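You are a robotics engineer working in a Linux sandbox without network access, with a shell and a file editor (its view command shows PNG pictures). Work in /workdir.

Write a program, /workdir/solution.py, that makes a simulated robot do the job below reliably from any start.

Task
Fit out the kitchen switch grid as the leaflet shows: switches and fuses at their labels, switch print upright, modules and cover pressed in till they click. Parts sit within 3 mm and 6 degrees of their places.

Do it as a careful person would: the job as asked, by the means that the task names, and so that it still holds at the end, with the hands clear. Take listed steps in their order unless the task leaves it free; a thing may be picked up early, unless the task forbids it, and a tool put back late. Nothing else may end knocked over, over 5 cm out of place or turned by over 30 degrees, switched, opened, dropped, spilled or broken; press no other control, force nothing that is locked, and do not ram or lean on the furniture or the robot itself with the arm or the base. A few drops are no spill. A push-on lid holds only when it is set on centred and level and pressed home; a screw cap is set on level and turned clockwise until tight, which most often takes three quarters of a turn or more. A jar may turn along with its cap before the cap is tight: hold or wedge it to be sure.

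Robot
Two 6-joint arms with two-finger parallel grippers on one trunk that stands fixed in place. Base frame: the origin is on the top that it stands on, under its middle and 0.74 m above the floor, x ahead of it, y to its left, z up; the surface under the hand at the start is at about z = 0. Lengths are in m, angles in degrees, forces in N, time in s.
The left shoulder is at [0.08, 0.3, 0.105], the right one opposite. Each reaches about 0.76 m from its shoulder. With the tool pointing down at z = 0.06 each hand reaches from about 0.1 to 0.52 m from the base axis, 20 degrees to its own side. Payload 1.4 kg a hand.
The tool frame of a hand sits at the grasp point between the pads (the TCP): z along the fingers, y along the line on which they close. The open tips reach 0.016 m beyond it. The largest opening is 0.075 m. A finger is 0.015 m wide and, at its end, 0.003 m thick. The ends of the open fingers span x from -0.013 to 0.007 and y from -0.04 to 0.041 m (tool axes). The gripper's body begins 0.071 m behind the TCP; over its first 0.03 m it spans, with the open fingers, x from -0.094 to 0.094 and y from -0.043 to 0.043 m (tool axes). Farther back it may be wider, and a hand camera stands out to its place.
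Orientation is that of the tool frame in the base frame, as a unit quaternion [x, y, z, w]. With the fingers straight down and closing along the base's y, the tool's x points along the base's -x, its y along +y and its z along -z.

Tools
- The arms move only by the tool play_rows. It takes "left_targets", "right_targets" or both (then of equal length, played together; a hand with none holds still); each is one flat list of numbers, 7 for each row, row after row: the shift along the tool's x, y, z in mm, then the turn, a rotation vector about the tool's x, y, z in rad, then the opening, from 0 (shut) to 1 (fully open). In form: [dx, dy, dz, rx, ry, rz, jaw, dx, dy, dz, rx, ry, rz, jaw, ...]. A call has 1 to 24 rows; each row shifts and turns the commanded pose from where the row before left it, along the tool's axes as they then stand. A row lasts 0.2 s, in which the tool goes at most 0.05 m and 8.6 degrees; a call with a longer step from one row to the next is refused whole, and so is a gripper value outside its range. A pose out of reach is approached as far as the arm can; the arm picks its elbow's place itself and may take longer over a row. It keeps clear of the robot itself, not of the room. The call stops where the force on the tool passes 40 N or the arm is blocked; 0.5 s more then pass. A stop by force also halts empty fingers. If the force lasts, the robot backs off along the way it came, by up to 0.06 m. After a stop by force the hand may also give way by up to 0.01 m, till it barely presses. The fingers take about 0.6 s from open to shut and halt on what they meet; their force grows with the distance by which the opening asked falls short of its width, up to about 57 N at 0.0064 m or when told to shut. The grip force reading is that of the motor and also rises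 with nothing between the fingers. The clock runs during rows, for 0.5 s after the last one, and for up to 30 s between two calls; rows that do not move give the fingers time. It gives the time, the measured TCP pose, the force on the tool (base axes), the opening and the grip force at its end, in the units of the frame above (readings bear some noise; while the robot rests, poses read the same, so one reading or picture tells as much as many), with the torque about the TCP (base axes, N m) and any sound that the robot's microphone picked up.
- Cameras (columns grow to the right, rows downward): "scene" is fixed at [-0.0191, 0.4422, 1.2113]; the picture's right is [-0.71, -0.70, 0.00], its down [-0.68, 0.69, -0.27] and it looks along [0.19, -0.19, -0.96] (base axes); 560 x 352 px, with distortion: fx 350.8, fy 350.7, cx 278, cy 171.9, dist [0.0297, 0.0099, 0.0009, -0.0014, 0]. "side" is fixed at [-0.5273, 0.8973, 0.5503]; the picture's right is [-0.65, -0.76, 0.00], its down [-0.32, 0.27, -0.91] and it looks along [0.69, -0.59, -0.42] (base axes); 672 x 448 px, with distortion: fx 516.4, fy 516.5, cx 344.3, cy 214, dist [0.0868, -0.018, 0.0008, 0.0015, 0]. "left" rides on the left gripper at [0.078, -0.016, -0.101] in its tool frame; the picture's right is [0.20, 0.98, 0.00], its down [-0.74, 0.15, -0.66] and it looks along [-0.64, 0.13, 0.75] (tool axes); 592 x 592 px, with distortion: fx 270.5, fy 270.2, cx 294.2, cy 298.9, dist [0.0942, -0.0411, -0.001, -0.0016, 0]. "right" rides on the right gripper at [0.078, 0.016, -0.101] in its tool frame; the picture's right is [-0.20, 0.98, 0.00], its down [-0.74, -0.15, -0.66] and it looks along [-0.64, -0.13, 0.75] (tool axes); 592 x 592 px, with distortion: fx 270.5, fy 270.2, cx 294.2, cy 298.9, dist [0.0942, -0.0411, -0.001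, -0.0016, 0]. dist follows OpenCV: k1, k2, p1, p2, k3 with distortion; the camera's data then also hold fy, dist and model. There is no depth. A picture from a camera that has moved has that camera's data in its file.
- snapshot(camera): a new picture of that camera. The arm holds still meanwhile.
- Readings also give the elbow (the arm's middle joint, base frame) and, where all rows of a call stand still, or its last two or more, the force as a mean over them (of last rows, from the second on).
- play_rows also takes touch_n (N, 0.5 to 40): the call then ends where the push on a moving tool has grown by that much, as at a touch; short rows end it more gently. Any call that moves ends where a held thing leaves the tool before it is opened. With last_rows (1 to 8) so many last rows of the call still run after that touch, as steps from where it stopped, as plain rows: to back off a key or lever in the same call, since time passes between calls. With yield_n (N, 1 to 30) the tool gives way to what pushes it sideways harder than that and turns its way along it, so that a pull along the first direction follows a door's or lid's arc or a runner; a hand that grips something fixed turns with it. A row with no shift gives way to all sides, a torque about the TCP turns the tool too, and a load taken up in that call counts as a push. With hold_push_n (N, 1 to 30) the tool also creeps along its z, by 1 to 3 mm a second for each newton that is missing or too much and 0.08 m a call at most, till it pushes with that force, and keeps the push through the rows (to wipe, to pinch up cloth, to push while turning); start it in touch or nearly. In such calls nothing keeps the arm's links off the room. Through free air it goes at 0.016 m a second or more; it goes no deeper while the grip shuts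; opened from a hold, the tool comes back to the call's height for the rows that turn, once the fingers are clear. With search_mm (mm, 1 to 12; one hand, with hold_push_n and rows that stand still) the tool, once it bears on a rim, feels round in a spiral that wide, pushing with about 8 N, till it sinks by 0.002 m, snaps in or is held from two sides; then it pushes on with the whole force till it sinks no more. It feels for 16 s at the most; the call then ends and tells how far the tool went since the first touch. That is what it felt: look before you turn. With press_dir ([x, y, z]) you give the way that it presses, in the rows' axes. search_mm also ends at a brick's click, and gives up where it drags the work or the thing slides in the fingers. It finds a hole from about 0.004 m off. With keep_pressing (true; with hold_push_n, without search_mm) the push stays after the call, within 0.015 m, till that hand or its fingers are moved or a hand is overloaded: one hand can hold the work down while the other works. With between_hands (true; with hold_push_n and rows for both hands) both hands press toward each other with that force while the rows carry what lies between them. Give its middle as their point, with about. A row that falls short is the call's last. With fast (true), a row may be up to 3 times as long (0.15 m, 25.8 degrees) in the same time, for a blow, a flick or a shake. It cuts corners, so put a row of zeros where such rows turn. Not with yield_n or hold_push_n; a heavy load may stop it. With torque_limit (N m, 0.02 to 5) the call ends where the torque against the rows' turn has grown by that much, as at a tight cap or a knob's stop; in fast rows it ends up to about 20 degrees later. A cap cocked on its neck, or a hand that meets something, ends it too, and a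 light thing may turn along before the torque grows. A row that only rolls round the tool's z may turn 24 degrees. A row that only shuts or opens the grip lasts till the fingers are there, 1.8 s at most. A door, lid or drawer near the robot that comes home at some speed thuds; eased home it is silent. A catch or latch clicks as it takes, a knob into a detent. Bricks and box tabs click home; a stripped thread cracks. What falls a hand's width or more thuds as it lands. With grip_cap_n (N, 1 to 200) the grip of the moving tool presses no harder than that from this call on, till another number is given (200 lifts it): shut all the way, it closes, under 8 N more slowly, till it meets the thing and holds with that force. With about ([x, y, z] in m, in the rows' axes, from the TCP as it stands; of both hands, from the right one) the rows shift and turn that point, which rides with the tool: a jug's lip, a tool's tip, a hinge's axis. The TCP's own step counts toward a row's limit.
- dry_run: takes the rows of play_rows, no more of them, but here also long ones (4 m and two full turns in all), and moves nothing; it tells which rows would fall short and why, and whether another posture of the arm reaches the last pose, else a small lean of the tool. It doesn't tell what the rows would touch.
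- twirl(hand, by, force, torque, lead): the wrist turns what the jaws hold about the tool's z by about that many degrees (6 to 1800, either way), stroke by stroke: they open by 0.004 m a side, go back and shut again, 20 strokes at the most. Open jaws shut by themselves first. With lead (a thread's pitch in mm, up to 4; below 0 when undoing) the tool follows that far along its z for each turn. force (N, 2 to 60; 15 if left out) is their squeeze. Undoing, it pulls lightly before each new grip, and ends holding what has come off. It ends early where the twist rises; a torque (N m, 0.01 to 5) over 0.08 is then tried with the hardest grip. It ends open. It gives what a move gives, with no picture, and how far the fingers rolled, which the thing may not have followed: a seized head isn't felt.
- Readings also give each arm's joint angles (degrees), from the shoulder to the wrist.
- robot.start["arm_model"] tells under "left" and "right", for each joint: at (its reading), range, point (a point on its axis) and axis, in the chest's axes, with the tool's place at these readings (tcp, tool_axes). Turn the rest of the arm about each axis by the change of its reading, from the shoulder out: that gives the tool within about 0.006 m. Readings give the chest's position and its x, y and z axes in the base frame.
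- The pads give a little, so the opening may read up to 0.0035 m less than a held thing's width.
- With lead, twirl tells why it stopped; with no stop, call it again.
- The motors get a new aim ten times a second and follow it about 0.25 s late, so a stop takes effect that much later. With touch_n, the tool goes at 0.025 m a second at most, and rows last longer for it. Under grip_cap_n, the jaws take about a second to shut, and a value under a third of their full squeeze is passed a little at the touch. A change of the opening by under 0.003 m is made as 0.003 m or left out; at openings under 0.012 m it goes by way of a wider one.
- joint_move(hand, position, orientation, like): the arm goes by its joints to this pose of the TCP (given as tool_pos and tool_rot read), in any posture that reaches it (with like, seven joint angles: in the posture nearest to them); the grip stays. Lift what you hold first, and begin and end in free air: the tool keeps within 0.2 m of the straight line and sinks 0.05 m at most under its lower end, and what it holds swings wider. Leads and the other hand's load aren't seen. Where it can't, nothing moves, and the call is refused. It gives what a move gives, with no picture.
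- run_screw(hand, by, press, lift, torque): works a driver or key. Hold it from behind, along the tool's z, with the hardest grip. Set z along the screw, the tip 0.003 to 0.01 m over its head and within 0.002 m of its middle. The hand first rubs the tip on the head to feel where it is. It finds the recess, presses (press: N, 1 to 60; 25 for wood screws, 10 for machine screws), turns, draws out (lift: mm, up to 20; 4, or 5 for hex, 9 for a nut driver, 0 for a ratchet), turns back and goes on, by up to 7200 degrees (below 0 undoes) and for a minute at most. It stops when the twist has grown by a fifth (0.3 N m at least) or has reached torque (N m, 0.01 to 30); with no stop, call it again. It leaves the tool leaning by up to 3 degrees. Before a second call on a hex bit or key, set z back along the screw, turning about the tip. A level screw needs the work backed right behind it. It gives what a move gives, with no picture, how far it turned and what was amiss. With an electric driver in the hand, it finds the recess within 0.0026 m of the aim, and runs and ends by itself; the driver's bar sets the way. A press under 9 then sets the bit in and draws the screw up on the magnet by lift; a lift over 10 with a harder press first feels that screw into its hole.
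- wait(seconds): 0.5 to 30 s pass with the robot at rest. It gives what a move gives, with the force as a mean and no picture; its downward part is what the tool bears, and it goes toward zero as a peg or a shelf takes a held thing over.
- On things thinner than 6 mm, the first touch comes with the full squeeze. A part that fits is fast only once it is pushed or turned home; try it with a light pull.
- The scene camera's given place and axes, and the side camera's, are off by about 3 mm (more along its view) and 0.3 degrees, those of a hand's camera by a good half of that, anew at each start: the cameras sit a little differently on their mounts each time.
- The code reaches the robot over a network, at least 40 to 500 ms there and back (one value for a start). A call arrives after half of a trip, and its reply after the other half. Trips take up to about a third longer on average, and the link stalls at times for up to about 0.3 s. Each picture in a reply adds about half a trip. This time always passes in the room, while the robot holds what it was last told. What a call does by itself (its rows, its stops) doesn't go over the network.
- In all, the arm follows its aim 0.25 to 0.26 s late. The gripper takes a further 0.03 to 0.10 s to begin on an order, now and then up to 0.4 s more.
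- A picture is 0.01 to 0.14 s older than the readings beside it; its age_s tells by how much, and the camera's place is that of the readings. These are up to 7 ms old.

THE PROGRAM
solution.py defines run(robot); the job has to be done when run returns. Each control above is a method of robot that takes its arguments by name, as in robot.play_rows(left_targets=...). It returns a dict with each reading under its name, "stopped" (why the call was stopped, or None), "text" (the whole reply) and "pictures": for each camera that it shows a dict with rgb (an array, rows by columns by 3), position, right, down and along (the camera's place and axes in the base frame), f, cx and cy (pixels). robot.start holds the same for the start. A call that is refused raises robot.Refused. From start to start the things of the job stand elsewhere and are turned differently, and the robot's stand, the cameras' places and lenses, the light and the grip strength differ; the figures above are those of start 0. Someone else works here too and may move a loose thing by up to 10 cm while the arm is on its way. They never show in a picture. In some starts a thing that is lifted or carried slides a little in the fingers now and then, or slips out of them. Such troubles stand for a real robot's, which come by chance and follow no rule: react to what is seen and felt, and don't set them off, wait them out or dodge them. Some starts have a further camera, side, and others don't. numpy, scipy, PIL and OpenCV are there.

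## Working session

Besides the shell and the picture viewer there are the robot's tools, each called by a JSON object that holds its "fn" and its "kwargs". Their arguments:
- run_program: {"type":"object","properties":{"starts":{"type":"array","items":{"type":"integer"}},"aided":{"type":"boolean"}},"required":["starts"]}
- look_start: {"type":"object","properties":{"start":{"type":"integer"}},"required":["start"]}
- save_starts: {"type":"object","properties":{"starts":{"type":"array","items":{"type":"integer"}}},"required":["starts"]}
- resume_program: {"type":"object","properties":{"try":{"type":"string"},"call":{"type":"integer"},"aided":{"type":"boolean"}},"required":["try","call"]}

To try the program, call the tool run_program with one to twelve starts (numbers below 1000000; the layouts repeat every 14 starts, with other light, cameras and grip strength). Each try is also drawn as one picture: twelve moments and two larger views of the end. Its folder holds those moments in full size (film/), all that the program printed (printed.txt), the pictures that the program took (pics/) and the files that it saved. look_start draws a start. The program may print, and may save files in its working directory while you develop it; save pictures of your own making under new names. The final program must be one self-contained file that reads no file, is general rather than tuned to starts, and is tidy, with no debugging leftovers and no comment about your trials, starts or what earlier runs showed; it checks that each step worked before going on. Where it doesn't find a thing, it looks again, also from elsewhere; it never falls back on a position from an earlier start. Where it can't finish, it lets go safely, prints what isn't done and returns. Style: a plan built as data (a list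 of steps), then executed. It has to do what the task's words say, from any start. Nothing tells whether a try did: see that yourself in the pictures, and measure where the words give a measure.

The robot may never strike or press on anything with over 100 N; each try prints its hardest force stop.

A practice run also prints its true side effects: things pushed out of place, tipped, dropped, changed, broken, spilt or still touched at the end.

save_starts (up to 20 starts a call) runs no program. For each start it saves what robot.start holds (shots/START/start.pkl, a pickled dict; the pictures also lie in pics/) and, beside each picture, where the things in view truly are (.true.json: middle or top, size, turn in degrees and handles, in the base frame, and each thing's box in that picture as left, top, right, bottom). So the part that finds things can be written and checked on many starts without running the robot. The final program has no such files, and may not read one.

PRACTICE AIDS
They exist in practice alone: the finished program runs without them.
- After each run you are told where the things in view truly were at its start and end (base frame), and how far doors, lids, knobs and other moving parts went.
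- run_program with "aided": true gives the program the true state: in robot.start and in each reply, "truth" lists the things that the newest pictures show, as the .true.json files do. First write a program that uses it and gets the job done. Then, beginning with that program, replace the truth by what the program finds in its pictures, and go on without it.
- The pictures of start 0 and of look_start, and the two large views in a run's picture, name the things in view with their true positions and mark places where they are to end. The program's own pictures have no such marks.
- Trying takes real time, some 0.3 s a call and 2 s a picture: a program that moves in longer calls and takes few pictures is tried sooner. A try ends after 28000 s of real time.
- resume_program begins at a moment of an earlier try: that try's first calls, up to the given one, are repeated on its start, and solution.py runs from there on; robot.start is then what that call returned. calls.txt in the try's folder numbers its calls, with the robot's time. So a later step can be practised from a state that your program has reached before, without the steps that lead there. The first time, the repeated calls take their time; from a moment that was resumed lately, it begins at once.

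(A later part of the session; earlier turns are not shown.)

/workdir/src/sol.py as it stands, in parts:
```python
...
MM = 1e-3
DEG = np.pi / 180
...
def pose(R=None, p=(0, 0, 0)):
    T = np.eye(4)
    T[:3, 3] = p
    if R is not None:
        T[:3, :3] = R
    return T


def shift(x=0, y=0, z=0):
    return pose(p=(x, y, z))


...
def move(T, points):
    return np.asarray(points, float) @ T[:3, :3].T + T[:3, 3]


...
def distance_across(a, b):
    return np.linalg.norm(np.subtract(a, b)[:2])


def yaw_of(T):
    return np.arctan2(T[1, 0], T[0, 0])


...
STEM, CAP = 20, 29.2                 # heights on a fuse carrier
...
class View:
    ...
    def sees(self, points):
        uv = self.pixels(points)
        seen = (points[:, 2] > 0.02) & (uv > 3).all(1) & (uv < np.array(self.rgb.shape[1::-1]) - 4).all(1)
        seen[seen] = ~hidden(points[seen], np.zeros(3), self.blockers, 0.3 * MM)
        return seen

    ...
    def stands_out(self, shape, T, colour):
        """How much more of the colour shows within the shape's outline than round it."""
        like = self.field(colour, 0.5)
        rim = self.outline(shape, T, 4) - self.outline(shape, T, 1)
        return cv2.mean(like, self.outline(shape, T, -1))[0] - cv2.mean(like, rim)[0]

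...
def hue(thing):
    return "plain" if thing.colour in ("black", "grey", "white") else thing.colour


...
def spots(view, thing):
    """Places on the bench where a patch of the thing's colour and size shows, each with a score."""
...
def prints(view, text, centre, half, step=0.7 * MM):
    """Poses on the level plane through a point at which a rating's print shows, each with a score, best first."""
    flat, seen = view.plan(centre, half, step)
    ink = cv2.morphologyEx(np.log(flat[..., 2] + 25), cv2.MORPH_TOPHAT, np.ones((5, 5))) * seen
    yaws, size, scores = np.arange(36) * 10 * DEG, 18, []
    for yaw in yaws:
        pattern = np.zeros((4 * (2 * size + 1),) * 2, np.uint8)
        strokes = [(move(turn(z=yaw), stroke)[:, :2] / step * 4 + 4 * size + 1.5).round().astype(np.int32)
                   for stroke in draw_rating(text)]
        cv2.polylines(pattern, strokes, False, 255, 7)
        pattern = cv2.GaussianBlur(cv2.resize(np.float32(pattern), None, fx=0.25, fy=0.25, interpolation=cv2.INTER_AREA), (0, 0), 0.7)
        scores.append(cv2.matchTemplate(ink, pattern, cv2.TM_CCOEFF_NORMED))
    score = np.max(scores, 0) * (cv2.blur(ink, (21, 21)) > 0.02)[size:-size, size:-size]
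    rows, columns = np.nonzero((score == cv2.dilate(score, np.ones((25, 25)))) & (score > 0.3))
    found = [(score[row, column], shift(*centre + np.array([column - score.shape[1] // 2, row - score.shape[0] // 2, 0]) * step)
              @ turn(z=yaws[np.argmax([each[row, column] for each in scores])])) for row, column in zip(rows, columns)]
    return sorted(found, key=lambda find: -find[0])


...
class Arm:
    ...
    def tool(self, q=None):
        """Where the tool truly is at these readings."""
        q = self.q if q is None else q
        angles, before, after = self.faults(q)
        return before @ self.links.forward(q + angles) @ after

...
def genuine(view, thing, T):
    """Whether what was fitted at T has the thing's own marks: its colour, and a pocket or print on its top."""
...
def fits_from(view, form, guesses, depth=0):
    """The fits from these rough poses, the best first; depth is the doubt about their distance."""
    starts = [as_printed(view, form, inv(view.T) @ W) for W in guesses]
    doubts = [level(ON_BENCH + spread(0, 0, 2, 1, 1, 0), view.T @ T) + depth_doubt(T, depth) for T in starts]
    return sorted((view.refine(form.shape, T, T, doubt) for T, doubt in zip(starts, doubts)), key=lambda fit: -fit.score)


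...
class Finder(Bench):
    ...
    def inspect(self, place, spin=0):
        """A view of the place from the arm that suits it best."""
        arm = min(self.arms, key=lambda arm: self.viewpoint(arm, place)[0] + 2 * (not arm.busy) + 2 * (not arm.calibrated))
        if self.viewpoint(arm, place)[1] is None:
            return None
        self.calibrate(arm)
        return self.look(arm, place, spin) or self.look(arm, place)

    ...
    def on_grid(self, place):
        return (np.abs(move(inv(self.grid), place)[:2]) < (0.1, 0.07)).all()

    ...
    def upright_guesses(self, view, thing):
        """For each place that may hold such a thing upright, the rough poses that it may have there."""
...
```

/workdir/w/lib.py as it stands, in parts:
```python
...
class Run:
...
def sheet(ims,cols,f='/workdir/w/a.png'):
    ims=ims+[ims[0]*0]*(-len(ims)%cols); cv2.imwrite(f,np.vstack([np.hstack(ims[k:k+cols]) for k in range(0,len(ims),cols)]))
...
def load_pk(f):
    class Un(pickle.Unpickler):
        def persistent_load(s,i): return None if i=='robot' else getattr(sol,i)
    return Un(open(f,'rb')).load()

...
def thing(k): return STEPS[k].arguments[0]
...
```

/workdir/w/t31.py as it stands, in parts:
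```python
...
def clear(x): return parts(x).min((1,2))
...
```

View /workdir/w/a.png

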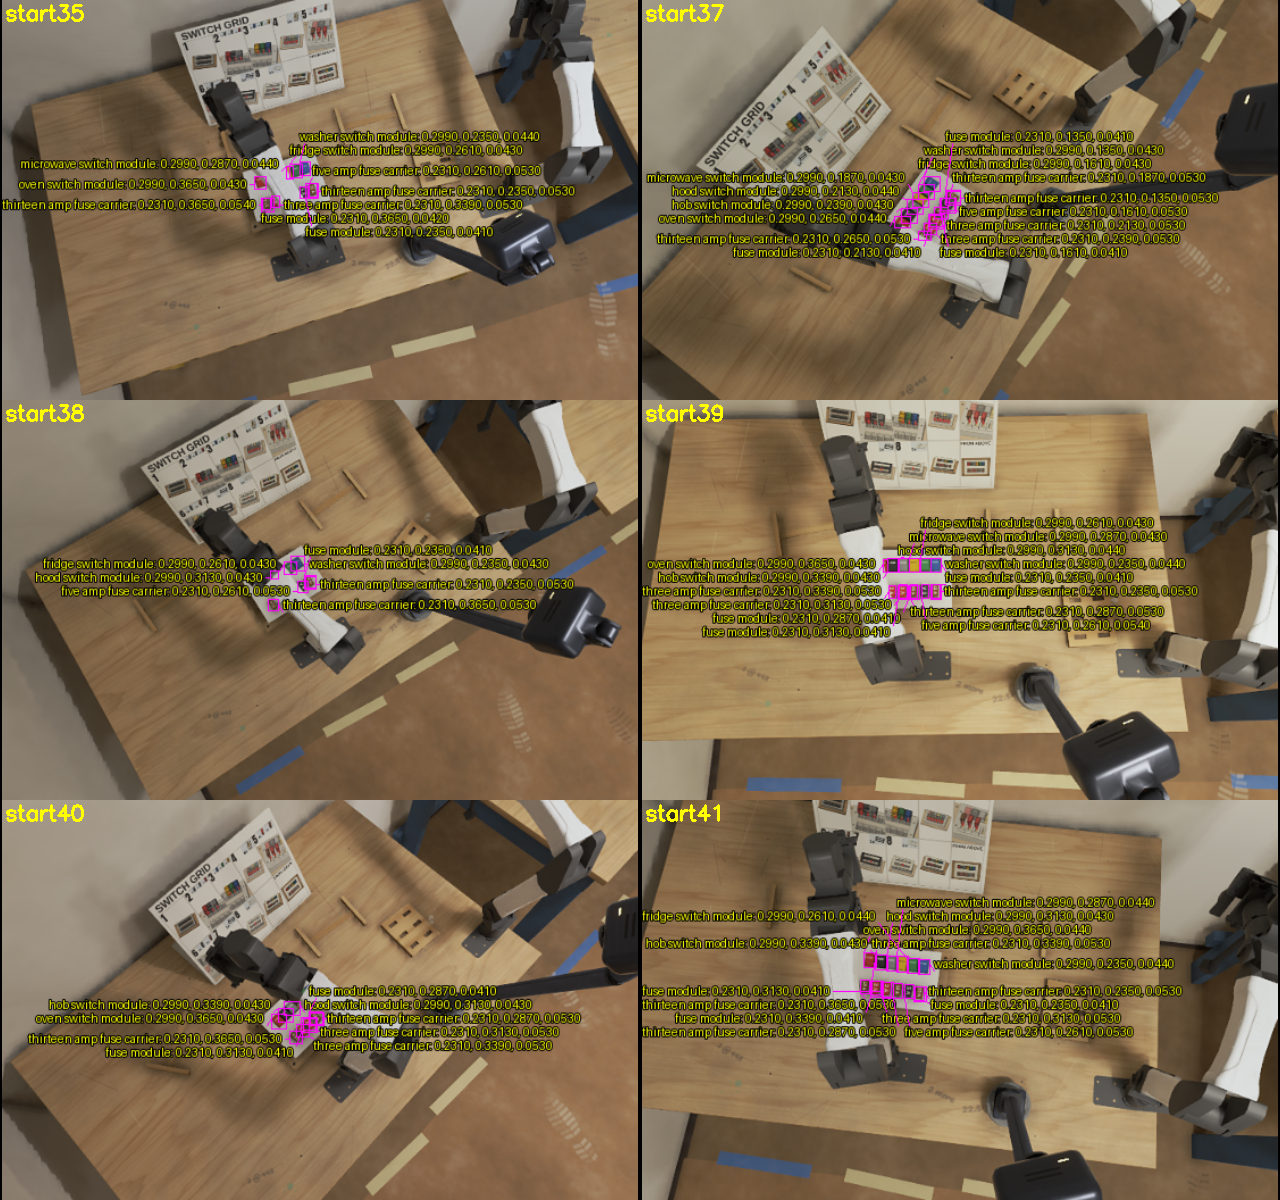

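```bash
cd /workdir; f(){ grep -v errors runs/027_start$1/log.txt | awk -F'[][]' -v a=$2 -v b=$3 '$2>=a && $2<=b' | cut -c1-160; }; echo 37; f 37 493 625; echo 38; f 38 669 760; echo 39; f 39 430 445; echo 40; f 40 581 690
```

```text
37
[493]   measure grid 493 0.56 [-0.46 -0.96  0.28 -0.23 -0.09 -0.02] 
[493] lies 0.51 [-0.03 -0.29  1.54  1.03 -0.33 -0.21]
[493] === step 14 t 672.1 real 994 fit the hob's 3 A fuse carrier
[493]   sighted 426 3 A fuse carrier [ 208.18 -220.47   24.1 ] 0 0.4608 True
[493]   sighted 426 3 A fuse carrier [ 295.13 -288.18   22.14] 0 0.5196 True
[497]   sighted 497 3 A fuse carrier [ 290.82 -287.55   23.93] 0 0.444 True
[500]   second 500 0.454 10.4088 [-0.77  0.1   1.08  0.   -0.   -0.08] [-0.  0.  1.]
[500] 3 A fuse carrier [ 0.29 -0.29  0.01] 174.8855 None [-0.  0.  1.]
[500] relay 0.6582 ('right', 0, 0.031, array([ 0.2 , -0.04,  0.  ]), array([0., 0., 1.]))
[504]   measure part 504 0.45 [-0.34 -0.5   1.16  0.14  0.46 -0.43] ('at', array([ 291.33, -287.14,    8.34]), np.float64(174.5))
[504] pick 0.0027 0.5268
[507] opening 0.0299 [ 0.  -0.2  2.6] [-1.02 -0.    1.24 -0.   -0.08 -0.  ]
[508] gauge 0.32 [-0.07 -0.11 -0.54  0.04 -0.29  0.02] 0.0299
[512] drift 0.2
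[515] set down [ 0.45  0.41  0.76 -0.06 -0.3  -0.18] [0.8 0.1 8. ]
[520]   sighted 520 3 A fuse carrier [201.59 -40.78  16.16] 0 0.5185 True
[523]   second 523 0.4995 1.4266 [ 0.32 -0.48 -0.13  0.   -0.    0.11] [0. 0. 1.]
[523] 3 A fuse carrier [ 0.2  -0.04  0.  ] 133.8313 ('left', np.float64(0.666561575291166), 0) [0. 0. 1.]
[528]   measure part 528 0.62 [-1.65 -0.82  0.69 -0.05 -0.01  0.21] ('at', array([203.3 , -40.81,   0.6 ]), np.float64(134.0))
[528] pick 0.0033 0.3604
[535] opening 0.0299 [ 0.9 -1.   1.2] [ 0.14  0.    0.23  0.    0.07 -0.  ]
[536] gauge 0.68 [ 0.01  0.11 -0.67 -0.1  -0.05 -0.08] 0.0299
[539] drift 0.2
[539]   measure grid 539 0.55 [ 0.22  0.37 -0.06 -0.05  0.08  0.01] 
[539] miss [ 0.07  1.86 17.99 -0.5   0.01  0.22]
[543] drift 0.0
[543]   measure grid 543 0.54 [-0.03  0.02  0.01 -0.17  0.05  0.05] 
[543] miss [-0.23 -0.15 -0.42 -0.19 -0.09  0.28]
[544]     [-0.49 -0.16  8.85 -0.08 -0.01  0.09] [-0.2  1.9  1.5] 12
[545]     [-0.63 -0.15  0.6  -0.02  0.08  0.04] [-0.3 -0.6  0.9] 12
[546]     press 10 [239.14 233.4   76.36] [ 0.2  0.1 10.3] 0
[547]     [-0.72  0.16 -0.62  0.07  0.13 -0.05] [-0.8 -0.3  1.4] 0
[550]   measure grid 550 0.56 [-0.18 -0.42  0.21 -0.15  0.04 -0.01] 
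[550] lies 0.58 [ 0.03 -0.16 -0.35  0.39  0.16 -0.  ]
[550] === step 15 t 782.1 real 1143 fit the hood's 3 A fuse carrier
[550]   sighted 523 3 A fuse carrier [201.45 -39.84  14.97] 0 0.4821 True
[550]   sighted 500 3 A fuse carrier [ 291.25 -287.75   23.92] 0 0.453 True
[550]   sighted 500 3 A fuse carrier [ 204.01 -219.92   22.11] 0 0.3844 True
[552]   sighted 552 3 A fuse carrier [ 207.93 -221.14   22.5 ] 0 0.4541 True
[554]   second 554 0.453 9.0434 [ 0.05 -1.35  1.14 -0.   -0.   -0.63] [-0. -0.  1.]
[554] 3 A fuse carrier [ 0.21 -0.22  0.01] 173.8832 None [-0. -0.  1.]
[557] relay 1.1518 ('right', 0, 0.031, array([0.24, 0.02, 0.  ]), array([0., 0., 1.]))
[564]   measure part 564 0.4 [2.27 0.68 0.88 0.01 0.08 0.93] ('at', array([ 206.14, -220.17,    8.43]), np.float64(174.8))
[564] pick 0.0038 0.845
[568] opening 0.0299 [0.2 0.9 2.7] [-0.43 -0.   -0.8  -0.   -0.18  0.  ]
[569] gauge 0.38 [-0.02 -0.11 -0.62  0.05  0.07 -0.01] 0.0299
[572] drift 0.2
[575] set down [-1.14 -0.82  0.55 -0.03  0.27  0.07] [-0.5 -0.8  5.4]
[580]   sighted 554 3 A fuse carrier [ 208.6  -219.8    22.83] 0 0.4828 True
[580]   sighted 424 3 A fuse carrier [ 207.71 -220.03   24.44] 0 0.6161 True
[580]   sighted 326 3 A fuse carrier [ 208.33 -221.67   22.96] 0 0.5319 True
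[580]   sighted 297 3 A fuse carrier [ 208.24 -221.54   22.81] 0 0.4751 True
[580]   sighted 297 3 A fuse carrier [ 294.57 -289.48   22.26] 0 0.4227 True
[580]   sighted 230 3 A fuse carrier [ 208.58 -224.5    22.52] 0 0.4531 True
[610]   sighted 610 3 A fuse carrier [242.55  21.44  14.22] 0 0.3814 True
[614] TROUBLE the 3 A fuse carrier is not to be seen
[616] === step 15 t 926.0 real 1326 fit the hood's 3 A fuse carrier
[618]   sighted 618 3 A fuse carrier [240.35  20.79  14.53] 0 0.4118 True
[620]   second 620 0.4278 -0.3905 [ 0.63 -0.33 -0.32  0.    0.   -0.65] [-0. -0.  1.]
[620] 3 A fuse carrier [0.24 0.02 0.  ] -135.7448 ('left', np.float64(0.5000372327087561), 0) [-0. -0.  1.]
[625]   measure part 625 0.61 [-0.08  1.23  0.88  0.09  0.17  0.02] ('at', array([240.49,  19.8 ,   0.75]), np.float64(-135.7))
[625] pick 0.0014 0.6138
38
[669]   measure grid 669 0.55 [-0.31 -0.27  0.37 -0.38  0.12  0.08] 
[669] lies 0.77 [ 0.36 -0.38 -0.55  0.6  -0.12 -0.02]
[669] === step 20 t 996.9 real 1532 press the cover on
[669]   sighted 271 cover [429.34  30.28  18.73] 0 0.7397 True
[671]   sighted 229 cover [429.05  30.33  18.42] 0 0.6861 True
[706]   sighted 706 cover [430.66  30.67  19.32] 0 0.5287 True
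[708] TROUBLE the cover is not to be seen
[711] === step 20 t 1096.9 real 1628 press the cover on
[711]   sighted 706 cover [431.09  30.46  18.76] 0 0.6236 True
[738]   sighted 738 cover [430.79  29.24  16.26] 0 0.4274 True
[740]   sighted 738 cover [431.85  28.99  14.89] 0 0.3999 True
[752] TROUBLE the cover is not to be seen
[754] === step 20 t 1198.3 real 1739 press the cover on
[759]   sighted 759 cover [430.14  28.95  17.93] 0 0.5172 True
39
[430] === step 13 t 630.2 real 975 fit the oven's 13 A fuse carrier
[430]   sighted 305 13 A fuse carrier [ 206.87 -107.56   22.96] 0 0.4483 True
[433]   sighted 433 13 A fuse carrier [ 119.38 -172.77   21.24] 0 0.5677 True
[433]   sighted 433 13 A fuse carrier [ 165.56 -169.06   22.01] 0 0.5141 True
[433]   sighted 433 13 A fuse carrier [ 211.11 -112.17   14.59] 0 0.5095 True
[435]   second 435 0.439 18.5993 [ 1.67 -6.77 18.61 -0.   -0.   -0.18] [0. 0. 1.]
[435] 13 A fuse carrier [ 0.21 -0.11  0.02] -176.0077 ('left', np.float64(0.8147547013703135), 0) [0. 0. 1.]
[437]   measure part 437 0.34 [ 0.57  2.21 -0.3  -0.01  0.1  -0.46] ('at', array([ 208.6 , -107.64,   16.78]), np.float64(-176.5))
[437] pick 0.0027 0.6032
[441] opening 0.0 [-0.5  2.5 -0.8] [-0.2  -0.   -0.24  0.    0.02 -0.  ]
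[441] TROUBLE the jaws did not close on the 13 A fuse carrier
[443] === step 14 t 655.7 real 1006 fit the hob's 3 A fuse carrier
[443]   sighted 435 3 A fuse carrier [ 212.91 -165.72   22.43] 0 0.5079 True
[443]   sighted 435 3 A fuse carrier [ 117.18 -113.55   23.69] 0 0.7092 True
40
[581]   measure grid 581 0.48 [ 0.05 -0.09  0.12  0.04  0.03 -0.03] 
[581] lies 0.57 [ 0.02 -0.15  0.02  0.23  0.56 -0.05]
[581] === step 19 t 886.6 real 1297 lay the locking frame on
[581]   sighted 72 locking frame [475.44 593.55  19.22] 0 0.5129 True
[591]   sighted 591 locking frame [475.72 595.02  19.36] 0 0.4757 True
[615]   sighted 615 locking frame [476.65 597.51  18.81] 0 0.4964 True
[626] TROUBLE the locking frame is not to be seen
[628] === step 19 t 986.5 real 1402 lay the locking frame on
[633]   sighted 633 locking frame [471.93 595.57  20.28] 0 0.2776 False
[638]   sighted 638 locking frame [474.92 593.73  18.9 ] 0 0.4225 True
[640]   sighted 640 locking frame [472.88 596.12  18.34] 0 0.3162 True
[642]   second 642 0.51 17.0361 [ 2.39  0.91  0.7  -0.   -0.    1.93] [-0.  0.  1.]
[642] locking frame [0.47 0.59 0.02] -55.6245 None [-0.  0.  1.]
[642] relay 0.969 ('left', 0, 0.021, array([0.2 , 0.06, 0.  ]), array([0., 0., 1.]))
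[648]   measure part 648 0.52 [ 0.5   0.71  0.    0.08  0.15 -0.15] ('at', array([475.72, 594.57,  16.96]), np.float64(-55.8))
[648] pick 0.0016 0.2491
[652] opening 0.0182 [ 0.2 -0.6  2.2] [ 0.4   0.    0.35 -0.   -0.   -0.  ]
[653] gauge 0.49 [ 0.1  -0.44 -0.14 -0.05 -0.01 -0.11] 0.0182
[657] drift 0.4472
[660] set down [ 0.51 -0.3   0.62  0.09  0.02 -0.03] [ 0.8 -0.4  7.2]
[665]   sighted 665 locking frame [202.67  60.61   1.85] 0 0.5548 True
[665]   sighted 665 locking frame [197.96  60.61   2.99] 0 0.5425 True
[667]   second 667 0.6226 0.8138 [-1.88  0.8  -0.18 -0.    0.    0.07] [-0.  0.  1.]
[667] locking frame [0.2  0.06 0.  ] -179.94 ('left', np.float64(3.0913237612395505e-05), 0) [-0.  0.  1.]
[669]   measure part 669 0.66 [-0.38  0.14  1.03 -0.15  0.04  0.02] ('at', array([200.18,  59.63,   0.95]), np.float64(-179.9))
[669] pick 0.0013 0.2608
[672] opening 0.0315 [1.  0.1 2.1] [ 0.41 -0.    1.43  0.   -0.12  0.  ]
[673] gauge 0.66 [-0.53  0.09 -0.19  0.1   0.03 -0.04] 0.0315
[675] STOPPED stopped in row 6 (left hand): the held thing left the tool; the commanded pose is now the measured one
[675] TROUBLE stopped in row 6 (left hand): the held thing left the tool; the commanded pose is now the measured one
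[677] === step 19 t 1092.2 real 1538 lay the locking frame on
[677]   sighted 667 locking frame [200.69  57.56   4.08] 0 0.2988 False
[677]   sighted 665 locking frame [202.63  60.56   1.76] 0 0.5532 True
[677]   sighted 665 locking frame [197.93  60.56   2.91] 0 0.5425 True
[680]   sighted 680 locking frame [202.47  60.01   2.02] 0 0.5521 True
[680]   sighted 680 locking frame [199.77  59.96   3.11] 0 0.6174 True
[682]   second 682 0.6228 0.9814 [ 2.32  0.62  0.96  0.    0.   -0.02] [0. 0. 1.]
[682] locking frame [0.2  0.06 0.  ] 179.9666 ('left', np.float64(3.0913237612395505e-05), 0) [0. 0. 1.]
[684]   measure part 684 0.69 [-0.51  0.06  0.93 -0.13  0.03 -0.01] ('at', array([200.63,  59.31,   0.86]), np.float64(180.0))
[684] pick 0.0027 0.405
[688] opening 0.0315 [ 1.1 -0.5  3.8] [-0.25  0.    0.52  0.   -0.05 -0.  ]
[689] gauge 0.66 [-0.14  0.08  0.03 -0.03  0.06 -0.09] 0.0315
```

```bash
cd /workdir/w; cat > t72.py <<'E'
from lib import *
ims=[]
for st,ns in ((37,(580,)),(38,(671,711,713)),(40,(583,584,630))):
    R=Run(27,st)
    for n in ns:
        if n in R.F:
            im=cv2.imread(R.F[n])[::-1,::-1].copy(); cv2.putText(im,f'{st}:{n}',(5,20),0,.7,(0,255,255),2); ims.append(im)
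    print(st,[n for n in sorted(R.F) if abs(n-ns[0])<50])
sheet(ims[:6],3)
E
python t72.py
```

```text
37 [536, 539, 543, 550, 552, 554, 560, 564, 569, 572, 580, 581, 583, 585, 587, 591, 593, 595, 597, 599, 601, 603, 605, 608, 610, 612, 614, 618, 620, 625]
38 [623, 629, 634, 641, 649, 653, 655, 657, 660, 669, 671, 672, 675, 677, 680, 684, 686, 688, 690, 692, 694, 696, 698, 700, 703, 706, 708, 713, 716, 719]
40 [536, 540, 544, 551, 553, 555, 558, 563, 569, 574, 581, 583, 584, 586, 589, 591, 593, 596, 599, 601, 604, 607, 611, 613, 615, 617, 619, 622, 624, 626, 631]Traceback (most recent call last):
  File "/workdir/w/t72.py", line 9, in <module>
    sheet(ims[:6],3)
    ~~~~~^^^^^^^^^^^
  File "/workdir/w/lib.py", line 29, in sheet
    ims=ims+[ims[0]*0]*(-len(ims)%cols); cv2.imwrite(f,np.vstack([np.hstack(ims[k:k+cols]) for k in range(0,len(ims),cols)]))
                                                                  ~~~~~~~~~^^^^^^^^^^^^^^^
    return _nx.concatenate(arrs, 1, dtype=dtype, casting=casting)
           ~~~~~~~~~~~~~~~^^^^^^^^^^^^^^^^^^^^^^^^^^^^^^^^^^^^^^^
ValueError: all the input array dimensions except for the concatenation axis must match exactly, but along dimension 0, the array at index 0 has size 592 and the array at index 2 has size 352
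```

View /workdir/w/a.png

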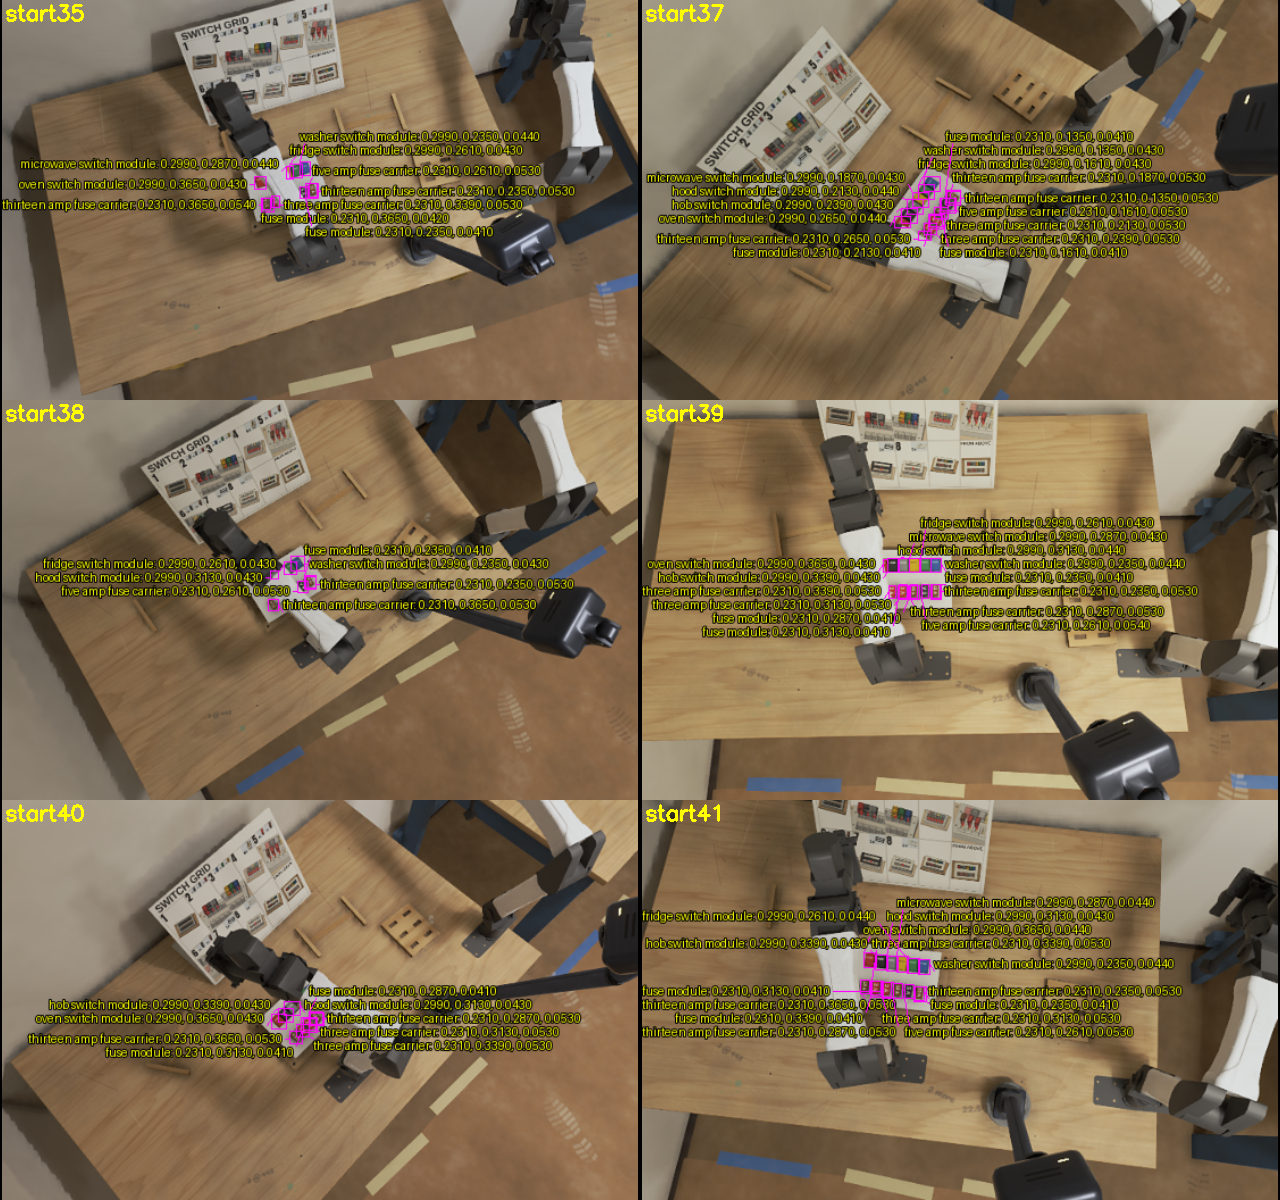

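```bash
cd /workdir/w; sed -i 's/((37,(580,)),(38,(671,711,713)),(40,(583,584,630)))/((37,(580,618)),(38,(671,713)),(40,(583,631)))/' t72.py; python t72.py >/dev/null
```

```text
Traceback (most recent call last):
  File "/workdir/w/t72.py", line 9, in <module>
    sheet(ims[:6],3)
    ~~~~~^^^^^^^^^^^
  File "/workdir/w/lib.py", line 29, in sheet
    ims=ims+[ims[0]*0]*(-len(ims)%cols); cv2.imwrite(f,np.vstack([np.hstack(ims[k:k+cols]) for k in range(0,len(ims),cols)]))
                                                                  ~~~~~~~~~^^^^^^^^^^^^^^^
ValueError: all the input array dimensions except for the concatenation axis must match exactly, but along dimension 0, the array at index 0 has size 352 and the array at index 1 has size 592
```

View /workdir/w/a.png

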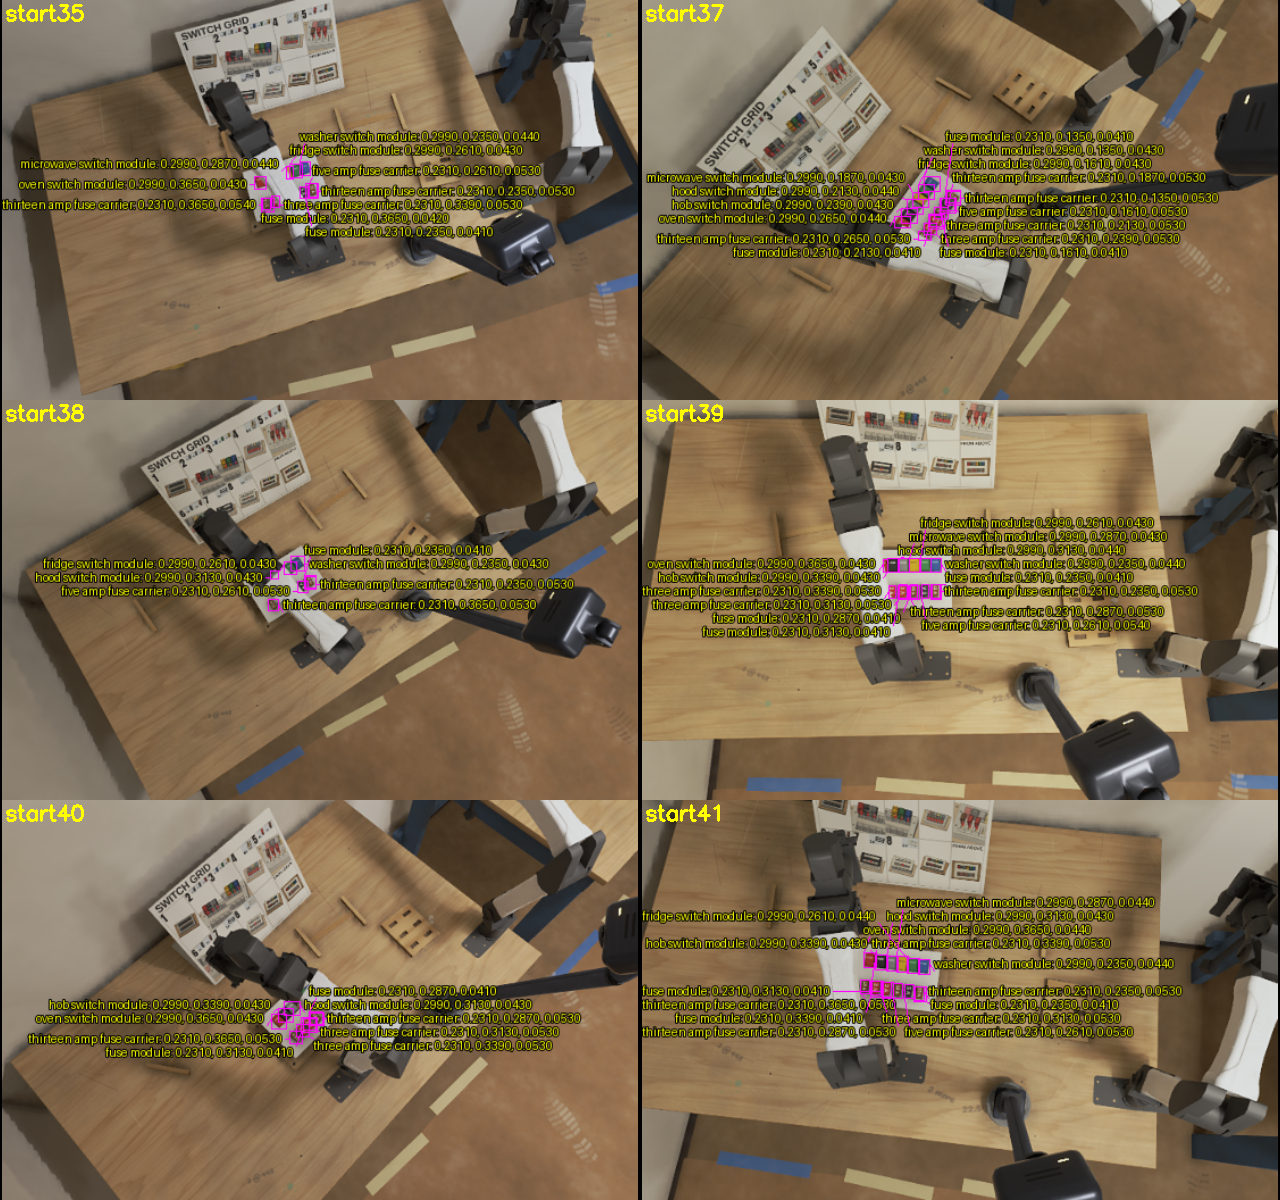

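```bash
cd /workdir/w; cat > t72.py <<'E'
from lib import *
ims=[]
for st,ck,k,ns in ((37,'ck15_616',15,(580,)),(38,'ck20_754',20,(671,716)),(40,'ck19_677',19,(583,631))):
    job=load_pk(f'/workdir/runs/027_start{st}/{ck}.pkl')[0]; th=thing(k)
    for v in job.views:
        if v.n in ns:
            v.T=v.arm.tool(v.q)@v.arm.camera
            print('==',st,v.n,v.arm.hand,'place',v.place,'wood',v.wood)
            if th.rating: print([(round(s,2),P[:3,3]) for s,P in prints(v,th.rating,np.r_[v.place[:2],.034],.25)[:3]])
            else: print([(round(s,2),p) for s,p in spots(v,th)[:5]])
            for g in job.upright_guesses(v,th):
                for f in fits_from(v,th.form,g)[:2]:
                    print('  ',(v.T@f.T)[:3,3],round(yaw_of(v.T@f.T)/DEG),round(f.score,2),genuine(v,th,f.T),'seen',v.sees(move(f.T,th.form.face)).mean().round(2),'outline',round(v.stands_out(th.form.shape,f.T,hue(th)),2))
            im=v.rgb[::-1,::-1,::-1].copy(); cv2.putText(im,f'{st}:{v.n}',(5,20),0,.7,(0,255,255),2); ims.append(cv2.resize(im,None,fx=.75,fy=.75,interpolation=cv2.INTER_AREA))
sheet(ims,3)
E
python t72.py
```

```text
== 37 580 right place [0.24 0.02 0.01] wood [4.87 0.16 0.36]
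[(np.float32(0.64), array([0.24, 0.02, 0.03])), (np.float32(0.45), array([0.27, 0.19, 0.03])), (np.float32(0.44), array([0.28, 0.17, 0.03]))]
== 38 671 left place [0.43 0.03 0.02] wood [5.11 0.15 0.29]
[]
== 38 716 left place [0.43 0.02 0.02] wood [4.89 0.18 0.31]
[(np.float32(0.45), array([0.5 , 0.08, 0.02]))]
   [0.43 0.03 0.01] -89 0.24 True seen 1.0 outline 0.56
   [0.43 0.03 0.02] -80 0.14 True seen 1.0 outline 0.43
== 40 583 left place [0.48 0.59 0.02] wood [4.7  0.25 0.32]
[(np.float32(0.38), array([0.47, 0.6 , 0.02]))]
   [0.47 0.59 0.02] -58 0.28 True seen 1.0 outline 0.81
   [0.47 0.6  0.02] -51 0.12 True seen 1.0 outline 0.55
```

View /workdir/w/a.png

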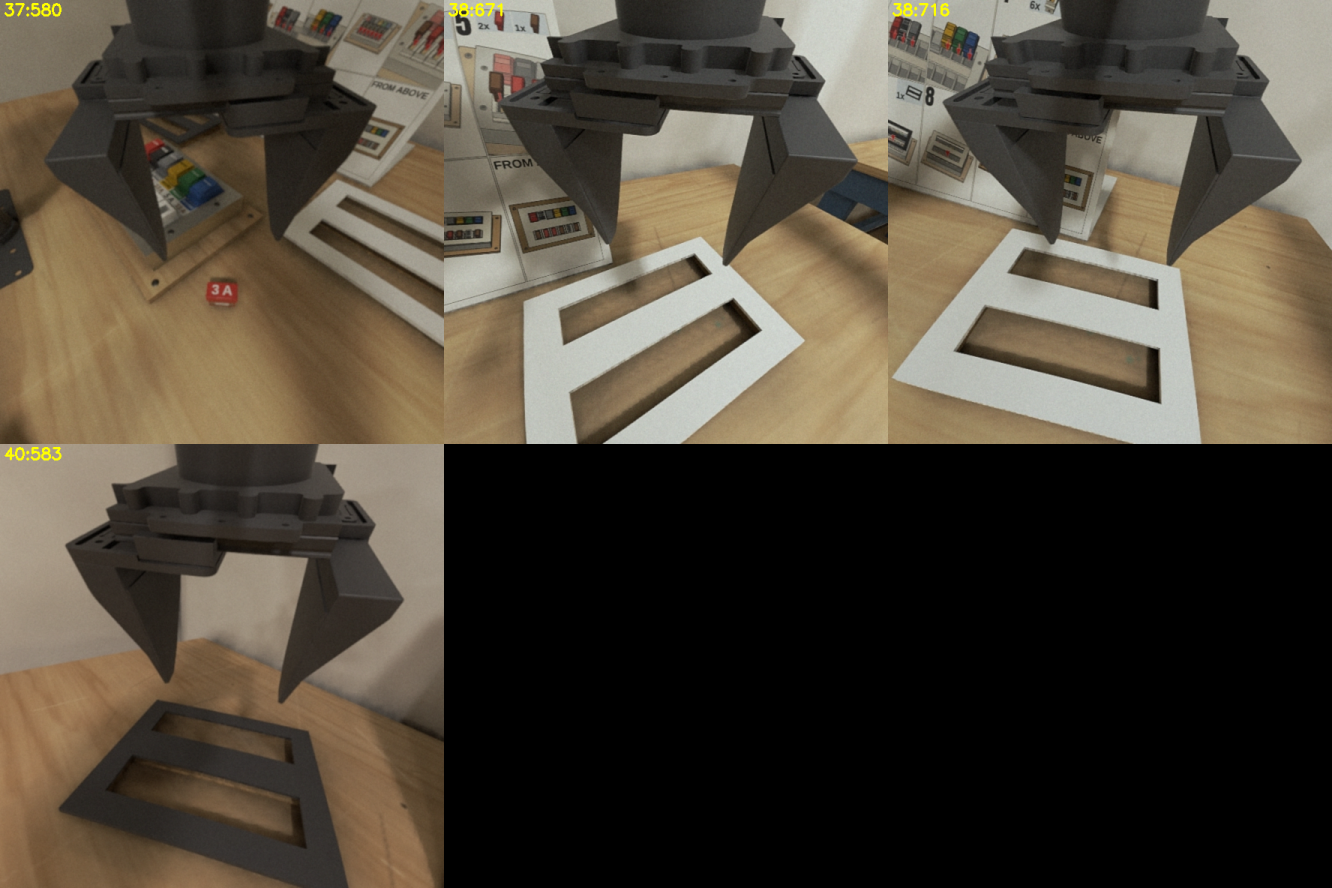

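```bash
cd /workdir/w; cat > t73.py <<'E'
from lib import *
import re,collections
# print scores for true and false carriers
rows=[]
for st in (35,37,38,39,40,41)[int(sys.argv[1])::2]:
    f=sorted(glob.glob(f'/workdir/runs/027_start{st}/ck19_*.pkl'))[0]; job=load_pk(f)[0]
    for v in job.views[8::2]:
        v.T=v.arm.tool(v.q)@v.arm.camera
        for k in (13,14,17):
            th=thing(k); rests=[shift(z=h*MM) for h in (8,0)]; eye=v.T[:3,3]
            for score,P in prints(v,th.rating,np.r_[v.place[:2],.034],.25):
                if score>.5 and not job.on_grid(P[:3,3]):
                    along=[(eye[2]-r[2,3]-CAP*MM)/(eye[2]-P[2,3]) for r in rests]
                    F=fits_from(v,th.form,[pose(P[:3,:3],(eye+(P[:3,3]-eye)*s)*(1,1,0))@r for s,r in zip(along,rests)])[0]
                    if genuine(v,th,F.T) and F.score>.2: print(st,v.n,th.rating,f'{score:.2f} {F.score:.2f}',(v.T@F.T)[:3,3].round(2),round(distance_across(P[:3,3],v.place),2))
        v.fields.clear()
E
python t73.py 0 > o0.txt & python t73.py 1 > o1.txt; wait; cat o0.txt o1.txt | awk '$5<0.67' | sort -k5,5n | head -80; cat o0.txt o1.txt | wc -l
```

```text
41 305 5 A 0.50 0.33 [ 0.25 -0.07  0.01] 0.08
37 160 5 A 0.51 0.24 [0.4  0.37 0.01] 0.13
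37 424 3 A 0.51 0.50 [ 0.21 -0.21  0.01] 0.09
37 659 5 A 0.51 0.29 [ 0.26 -0.21 -0.  ] 0.09
37 716 5 A 0.51 0.29 [ 0.25 -0.21  0.01] 0.01
38 367 3 A 0.51 0.28 [ 0.09 -0.1  -0.  ] 0.19
38 455 3 A 0.51 0.26 [ 0.2  -0.11  0.01] 0.01
39 492 3 A 0.51 0.29 [ 0.12 -0.1   0.01] 0.01
39 674 3 A 0.51 0.33 [0.23 0.42 0.01] 0.13
39 678 3 A 0.51 0.34 [0.21 0.46 0.  ] 0.16
41 505 5 A 0.51 0.30 [ 0.26 -0.07 -0.  ] 0.05
35 558 5 A 0.52 0.26 [ 0.22 -0.09  0.01] 0.05
37 160 5 A 0.52 0.21 [0.4  0.39 0.01] 0.12
37 367 5 A 0.52 0.20 [0.16 0.01 0.01] 0.1
37 716 13 A 0.52 0.32 [ 0.25 -0.28  0.  ] 0.05
38 271 5 A 0.52 0.28 [ 0.14 -0.08  0.  ] 0.12
39 433 13 A 0.52 0.20 [ 0.21 -0.18 -0.  ] 0.07
39 492 5 A 0.52 0.35 [ 0.16 -0.1   0.01] 0.05
39 683 5 A 0.52 0.24 [ 0.33  0.25 -0.  ] 0.07
40 400 13 A 0.52 0.25 [ 0.29 -0.09 -0.  ] 0.01
40 430 13 A 0.52 0.30 [ 0.23 -0.14 -0.  ] 0.05
40 458 5 A 0.52 0.25 [ 0.24 -0.08  0.01] 0.05
41 274 5 A 0.52 0.25 [ 0.25 -0.08  0.01] 0.16
35 258 5 A 0.53 0.33 [ 0.22 -0.09  0.01] 0.22
35 425 3 A 0.53 0.20 [ 0.17 -0.09  0.01] 0.21
35 481 13 A 0.53 0.29 [ 0.36 -0.05 -0.  ] 0.11
37 552 5 A 0.53 0.22 [ 0.09 -0.34  0.01] 0.17
37 552 5 A 0.53 0.23 [ 0.26 -0.22 -0.  ] 0.05
37 748 13 A 0.53 0.28 [ 0.24 -0.27  0.01] 0.01
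39 562 13 A 0.53 0.31 [ 0.16 -0.16  0.01] 0.01
39 617 5 A 0.53 0.39 [ 0.16 -0.1   0.01] 0.01
41 505 13 A 0.53 0.33 [ 0.2  -0.13 -0.  ] 0.05
35 481 13 A 0.54 0.40 [ 0.26 -0.09  0.01] 0.02
35 481 5 A 0.54 0.32 [ 0.22 -0.08  0.01] 0.05
39 652 13 A 0.54 0.35 [ 0.12 -0.16 -0.  ] 0.01
41 338 13 A 0.54 0.27 [ 0.29 -0.08  0.01] 0.11
41 461 5 A 0.54 0.33 [ 0.25 -0.07 -0.  ] 0.09
35 518 13 A 0.55 0.43 [ 0.21 -0.14  0.01] 0.05
38 418 5 A 0.55 0.32 [ 0.14 -0.07  0.01] 0.05
38 497 5 A 0.55 0.24 [ 0.14 -0.07  0.01] 0.05
39 433 5 A 0.55 0.32 [ 0.16 -0.1   0.  ] 0.05
39 683 13 A 0.55 0.25 [0.24 0.44 0.  ] 0.13
41 426 5 A 0.55 0.32 [ 0.25 -0.07  0.01] 0.07
41 567 5 A 0.55 0.33 [ 0.25 -0.07 -0.  ] 0.01
37 160 5 A 0.56 0.23 [0.41 0.36 0.01] 0.14
39 528 5 A 0.56 0.33 [ 0.16 -0.1   0.  ] 0.05
37 297 13 A 0.57 0.28 [ 0.3  -0.22  0.01] 0.14
39 569 13 A 0.57 0.24 [ 0.12 -0.18 -0.  ] 0.25
40 254 5 A 0.57 0.37 [ 0.24 -0.09  0.01] 0.19
41 305 13 A 0.57 0.29 [ 0.24 -0.14  0.01] 0.13
37 424 13 A 0.58 0.24 [ 0.3  -0.22  0.01] 0.01
37 500 13 A 0.58 0.22 [ 0.2  -0.26  0.  ] 0.1
37 614 13 A 0.58 0.26 [ 0.25 -0.27  0.01] 0.16
37 659 13 A 0.58 0.25 [ 0.25 -0.27 -0.  ] 0.05
38 367 5 A 0.58 0.26 [ 0.14 -0.08 -0.  ] 0.15
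41 534 13 A 0.58 0.24 [ 0.29 -0.08  0.01] 0.12
41 534 13 A 0.58 0.30 [ 0.2  -0.13 -0.  ] 0.01
41 615 13 A 0.58 0.32 [ 0.29 -0.08  0.01] 0.01
37 587 13 A 0.59 0.29 [ 0.2  -0.27  0.01] 0.09
38 367 13 A 0.59 0.52 [ 0.12 -0.16  0.  ] 0.23
38 564 5 A 0.59 0.22 [ 0.14 -0.07  0.01] 0.01
41 426 13 A 0.59 0.31 [ 0.24 -0.13  0.01] 0.01
35 590 13 A 0.60 0.23 [ 0.22 -0.15  0.  ] 0.05
37 500 5 A 0.60 0.24 [ 0.25 -0.22 -0.  ] 0.08
35 381 3 A 0.62 0.41 [ 0.17 -0.1   0.01] 0.18
35 425 3 A 0.64 0.48 [ 0.17 -0.1   0.01] 0.22
37 230 3 A 0.64 0.45 [ 0.21 -0.23  0.01] 0.24
37 464 13 A 0.64 0.52 [0.24 0.02 0.  ] 0.0
35 381 5 A 0.65 0.38 [ 0.22 -0.1   0.01] 0.19
40 430 13 A 0.65 0.42 [ 0.19 -0.14  0.01] 0.09
37 777 13 A 0.66 0.51 [0.24 0.02 0.  ] 0.0
240
```

```bash
cd /workdir/w; cat > t74.py <<'E'
from lib import *
import inspect
src=inspect.getsource(sol.prints)
def variant(sig,k):
    g=dict(vars(sol)); exec(src.replace('(0, 0), 0.7)',f'(0, 0), {sig})').replace('(25, 25)','(45, 45)').replace('np.ones((5, 5))',f'np.ones(({k},{k}))'),g); return g['prints']
V={(s,k):variant(s,k) for s,k in ((.7,5),(1.0,5),(1.0,7),(.8,7))}
res={k:([],[]) for k in V}
for st in (35,37,38,39,40,41)[int(sys.argv[1])::2]:
    f=sorted(glob.glob(f'/workdir/runs/027_start{st}/ck19_*.pkl'))[0]; job=load_pk(f)[0]
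    for v in job.views[8::3]:
        v.T=v.arm.tool(v.q)@v.arm.camera
        for k in (13,14,17):
            th=thing(k); rests=[shift(z=h*MM) for h in (8,0)]; eye=v.T[:3,3]; cache=[]
            for key,fn in V.items():
              for score,P in fn(v,th.rating,np.r_[v.place[:2],.034],.25):
                if score>.5 and not job.on_grid(P[:3,3]):
                    along=[(eye[2]-r[2,3]-CAP*MM)/(eye[2]-P[2,3]) for r in rests]
                    F=fits_from(v,th.form,[pose(P[:3,:3],(eye+(P[:3,3]-eye)*s)*(1,1,0))@r for s,r in zip(along,rests)])[0]
                    if genuine(v,th,F.T) and F.score>.2:
                        if F.score>.41 and distance_across(P[:3,3],v.place)<.1: res[key][0].append(score)
                        elif F.score<.3: res[key][1].append(score)
        v.fields.clear()
for k,(t,f) in res.items(): print(k,len(t),np.sort(t)[:8],'| false',len(f),np.sort(f)[::-1][:10])
E
python t74.py 0 > o0.txt & python t74.py 1 > o1.txt; wait; cat o0.txt o1.txt
```

```text
(0.7, 5) 35 [0.61 0.72 0.73 0.73 0.74 0.75 0.76 0.76] | false 1 [0.51]
(1.0, 5) 34 [0.71 0.72 0.72 0.74 0.75 0.75 0.75 0.76] | false 2 [0.52 0.51]
(1.0, 7) 35 [0.63 0.76 0.78 0.79 0.82 0.82 0.83 0.84] | false 17 [0.6  0.55 0.55 0.54 0.54 0.53 0.53 0.53 0.53 0.52]
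(0.8, 7) 35 [0.6  0.76 0.77 0.79 0.82 0.82 0.83 0.83] | false 14 [0.58 0.53 0.53 0.53 0.52 0.52 0.52 0.51 0.51 0.51]
(0.7, 5) 43 [0.62 0.65 0.66 0.68 0.69 0.7  0.71 0.74] | false 5 [0.6  0.57 0.55 0.52 0.51]
(1.0, 5) 43 [0.62 0.65 0.66 0.68 0.69 0.7  0.7  0.73] | false 6 [0.63 0.59 0.57 0.51 0.5  0.5 ]
(1.0, 7) 43 [0.74 0.75 0.76 0.76 0.78 0.79 0.79 0.79] | false 29 [0.69 0.68 0.67 0.6  0.6  0.6  0.59 0.59 0.58 0.57]
(0.8, 7) 43 [0.74 0.75 0.75 0.76 0.77 0.78 0.78 0.78] | false 19 [0.67 0.65 0.58 0.58 0.58 0.58 0.57 0.57 0.55 0.53]
```

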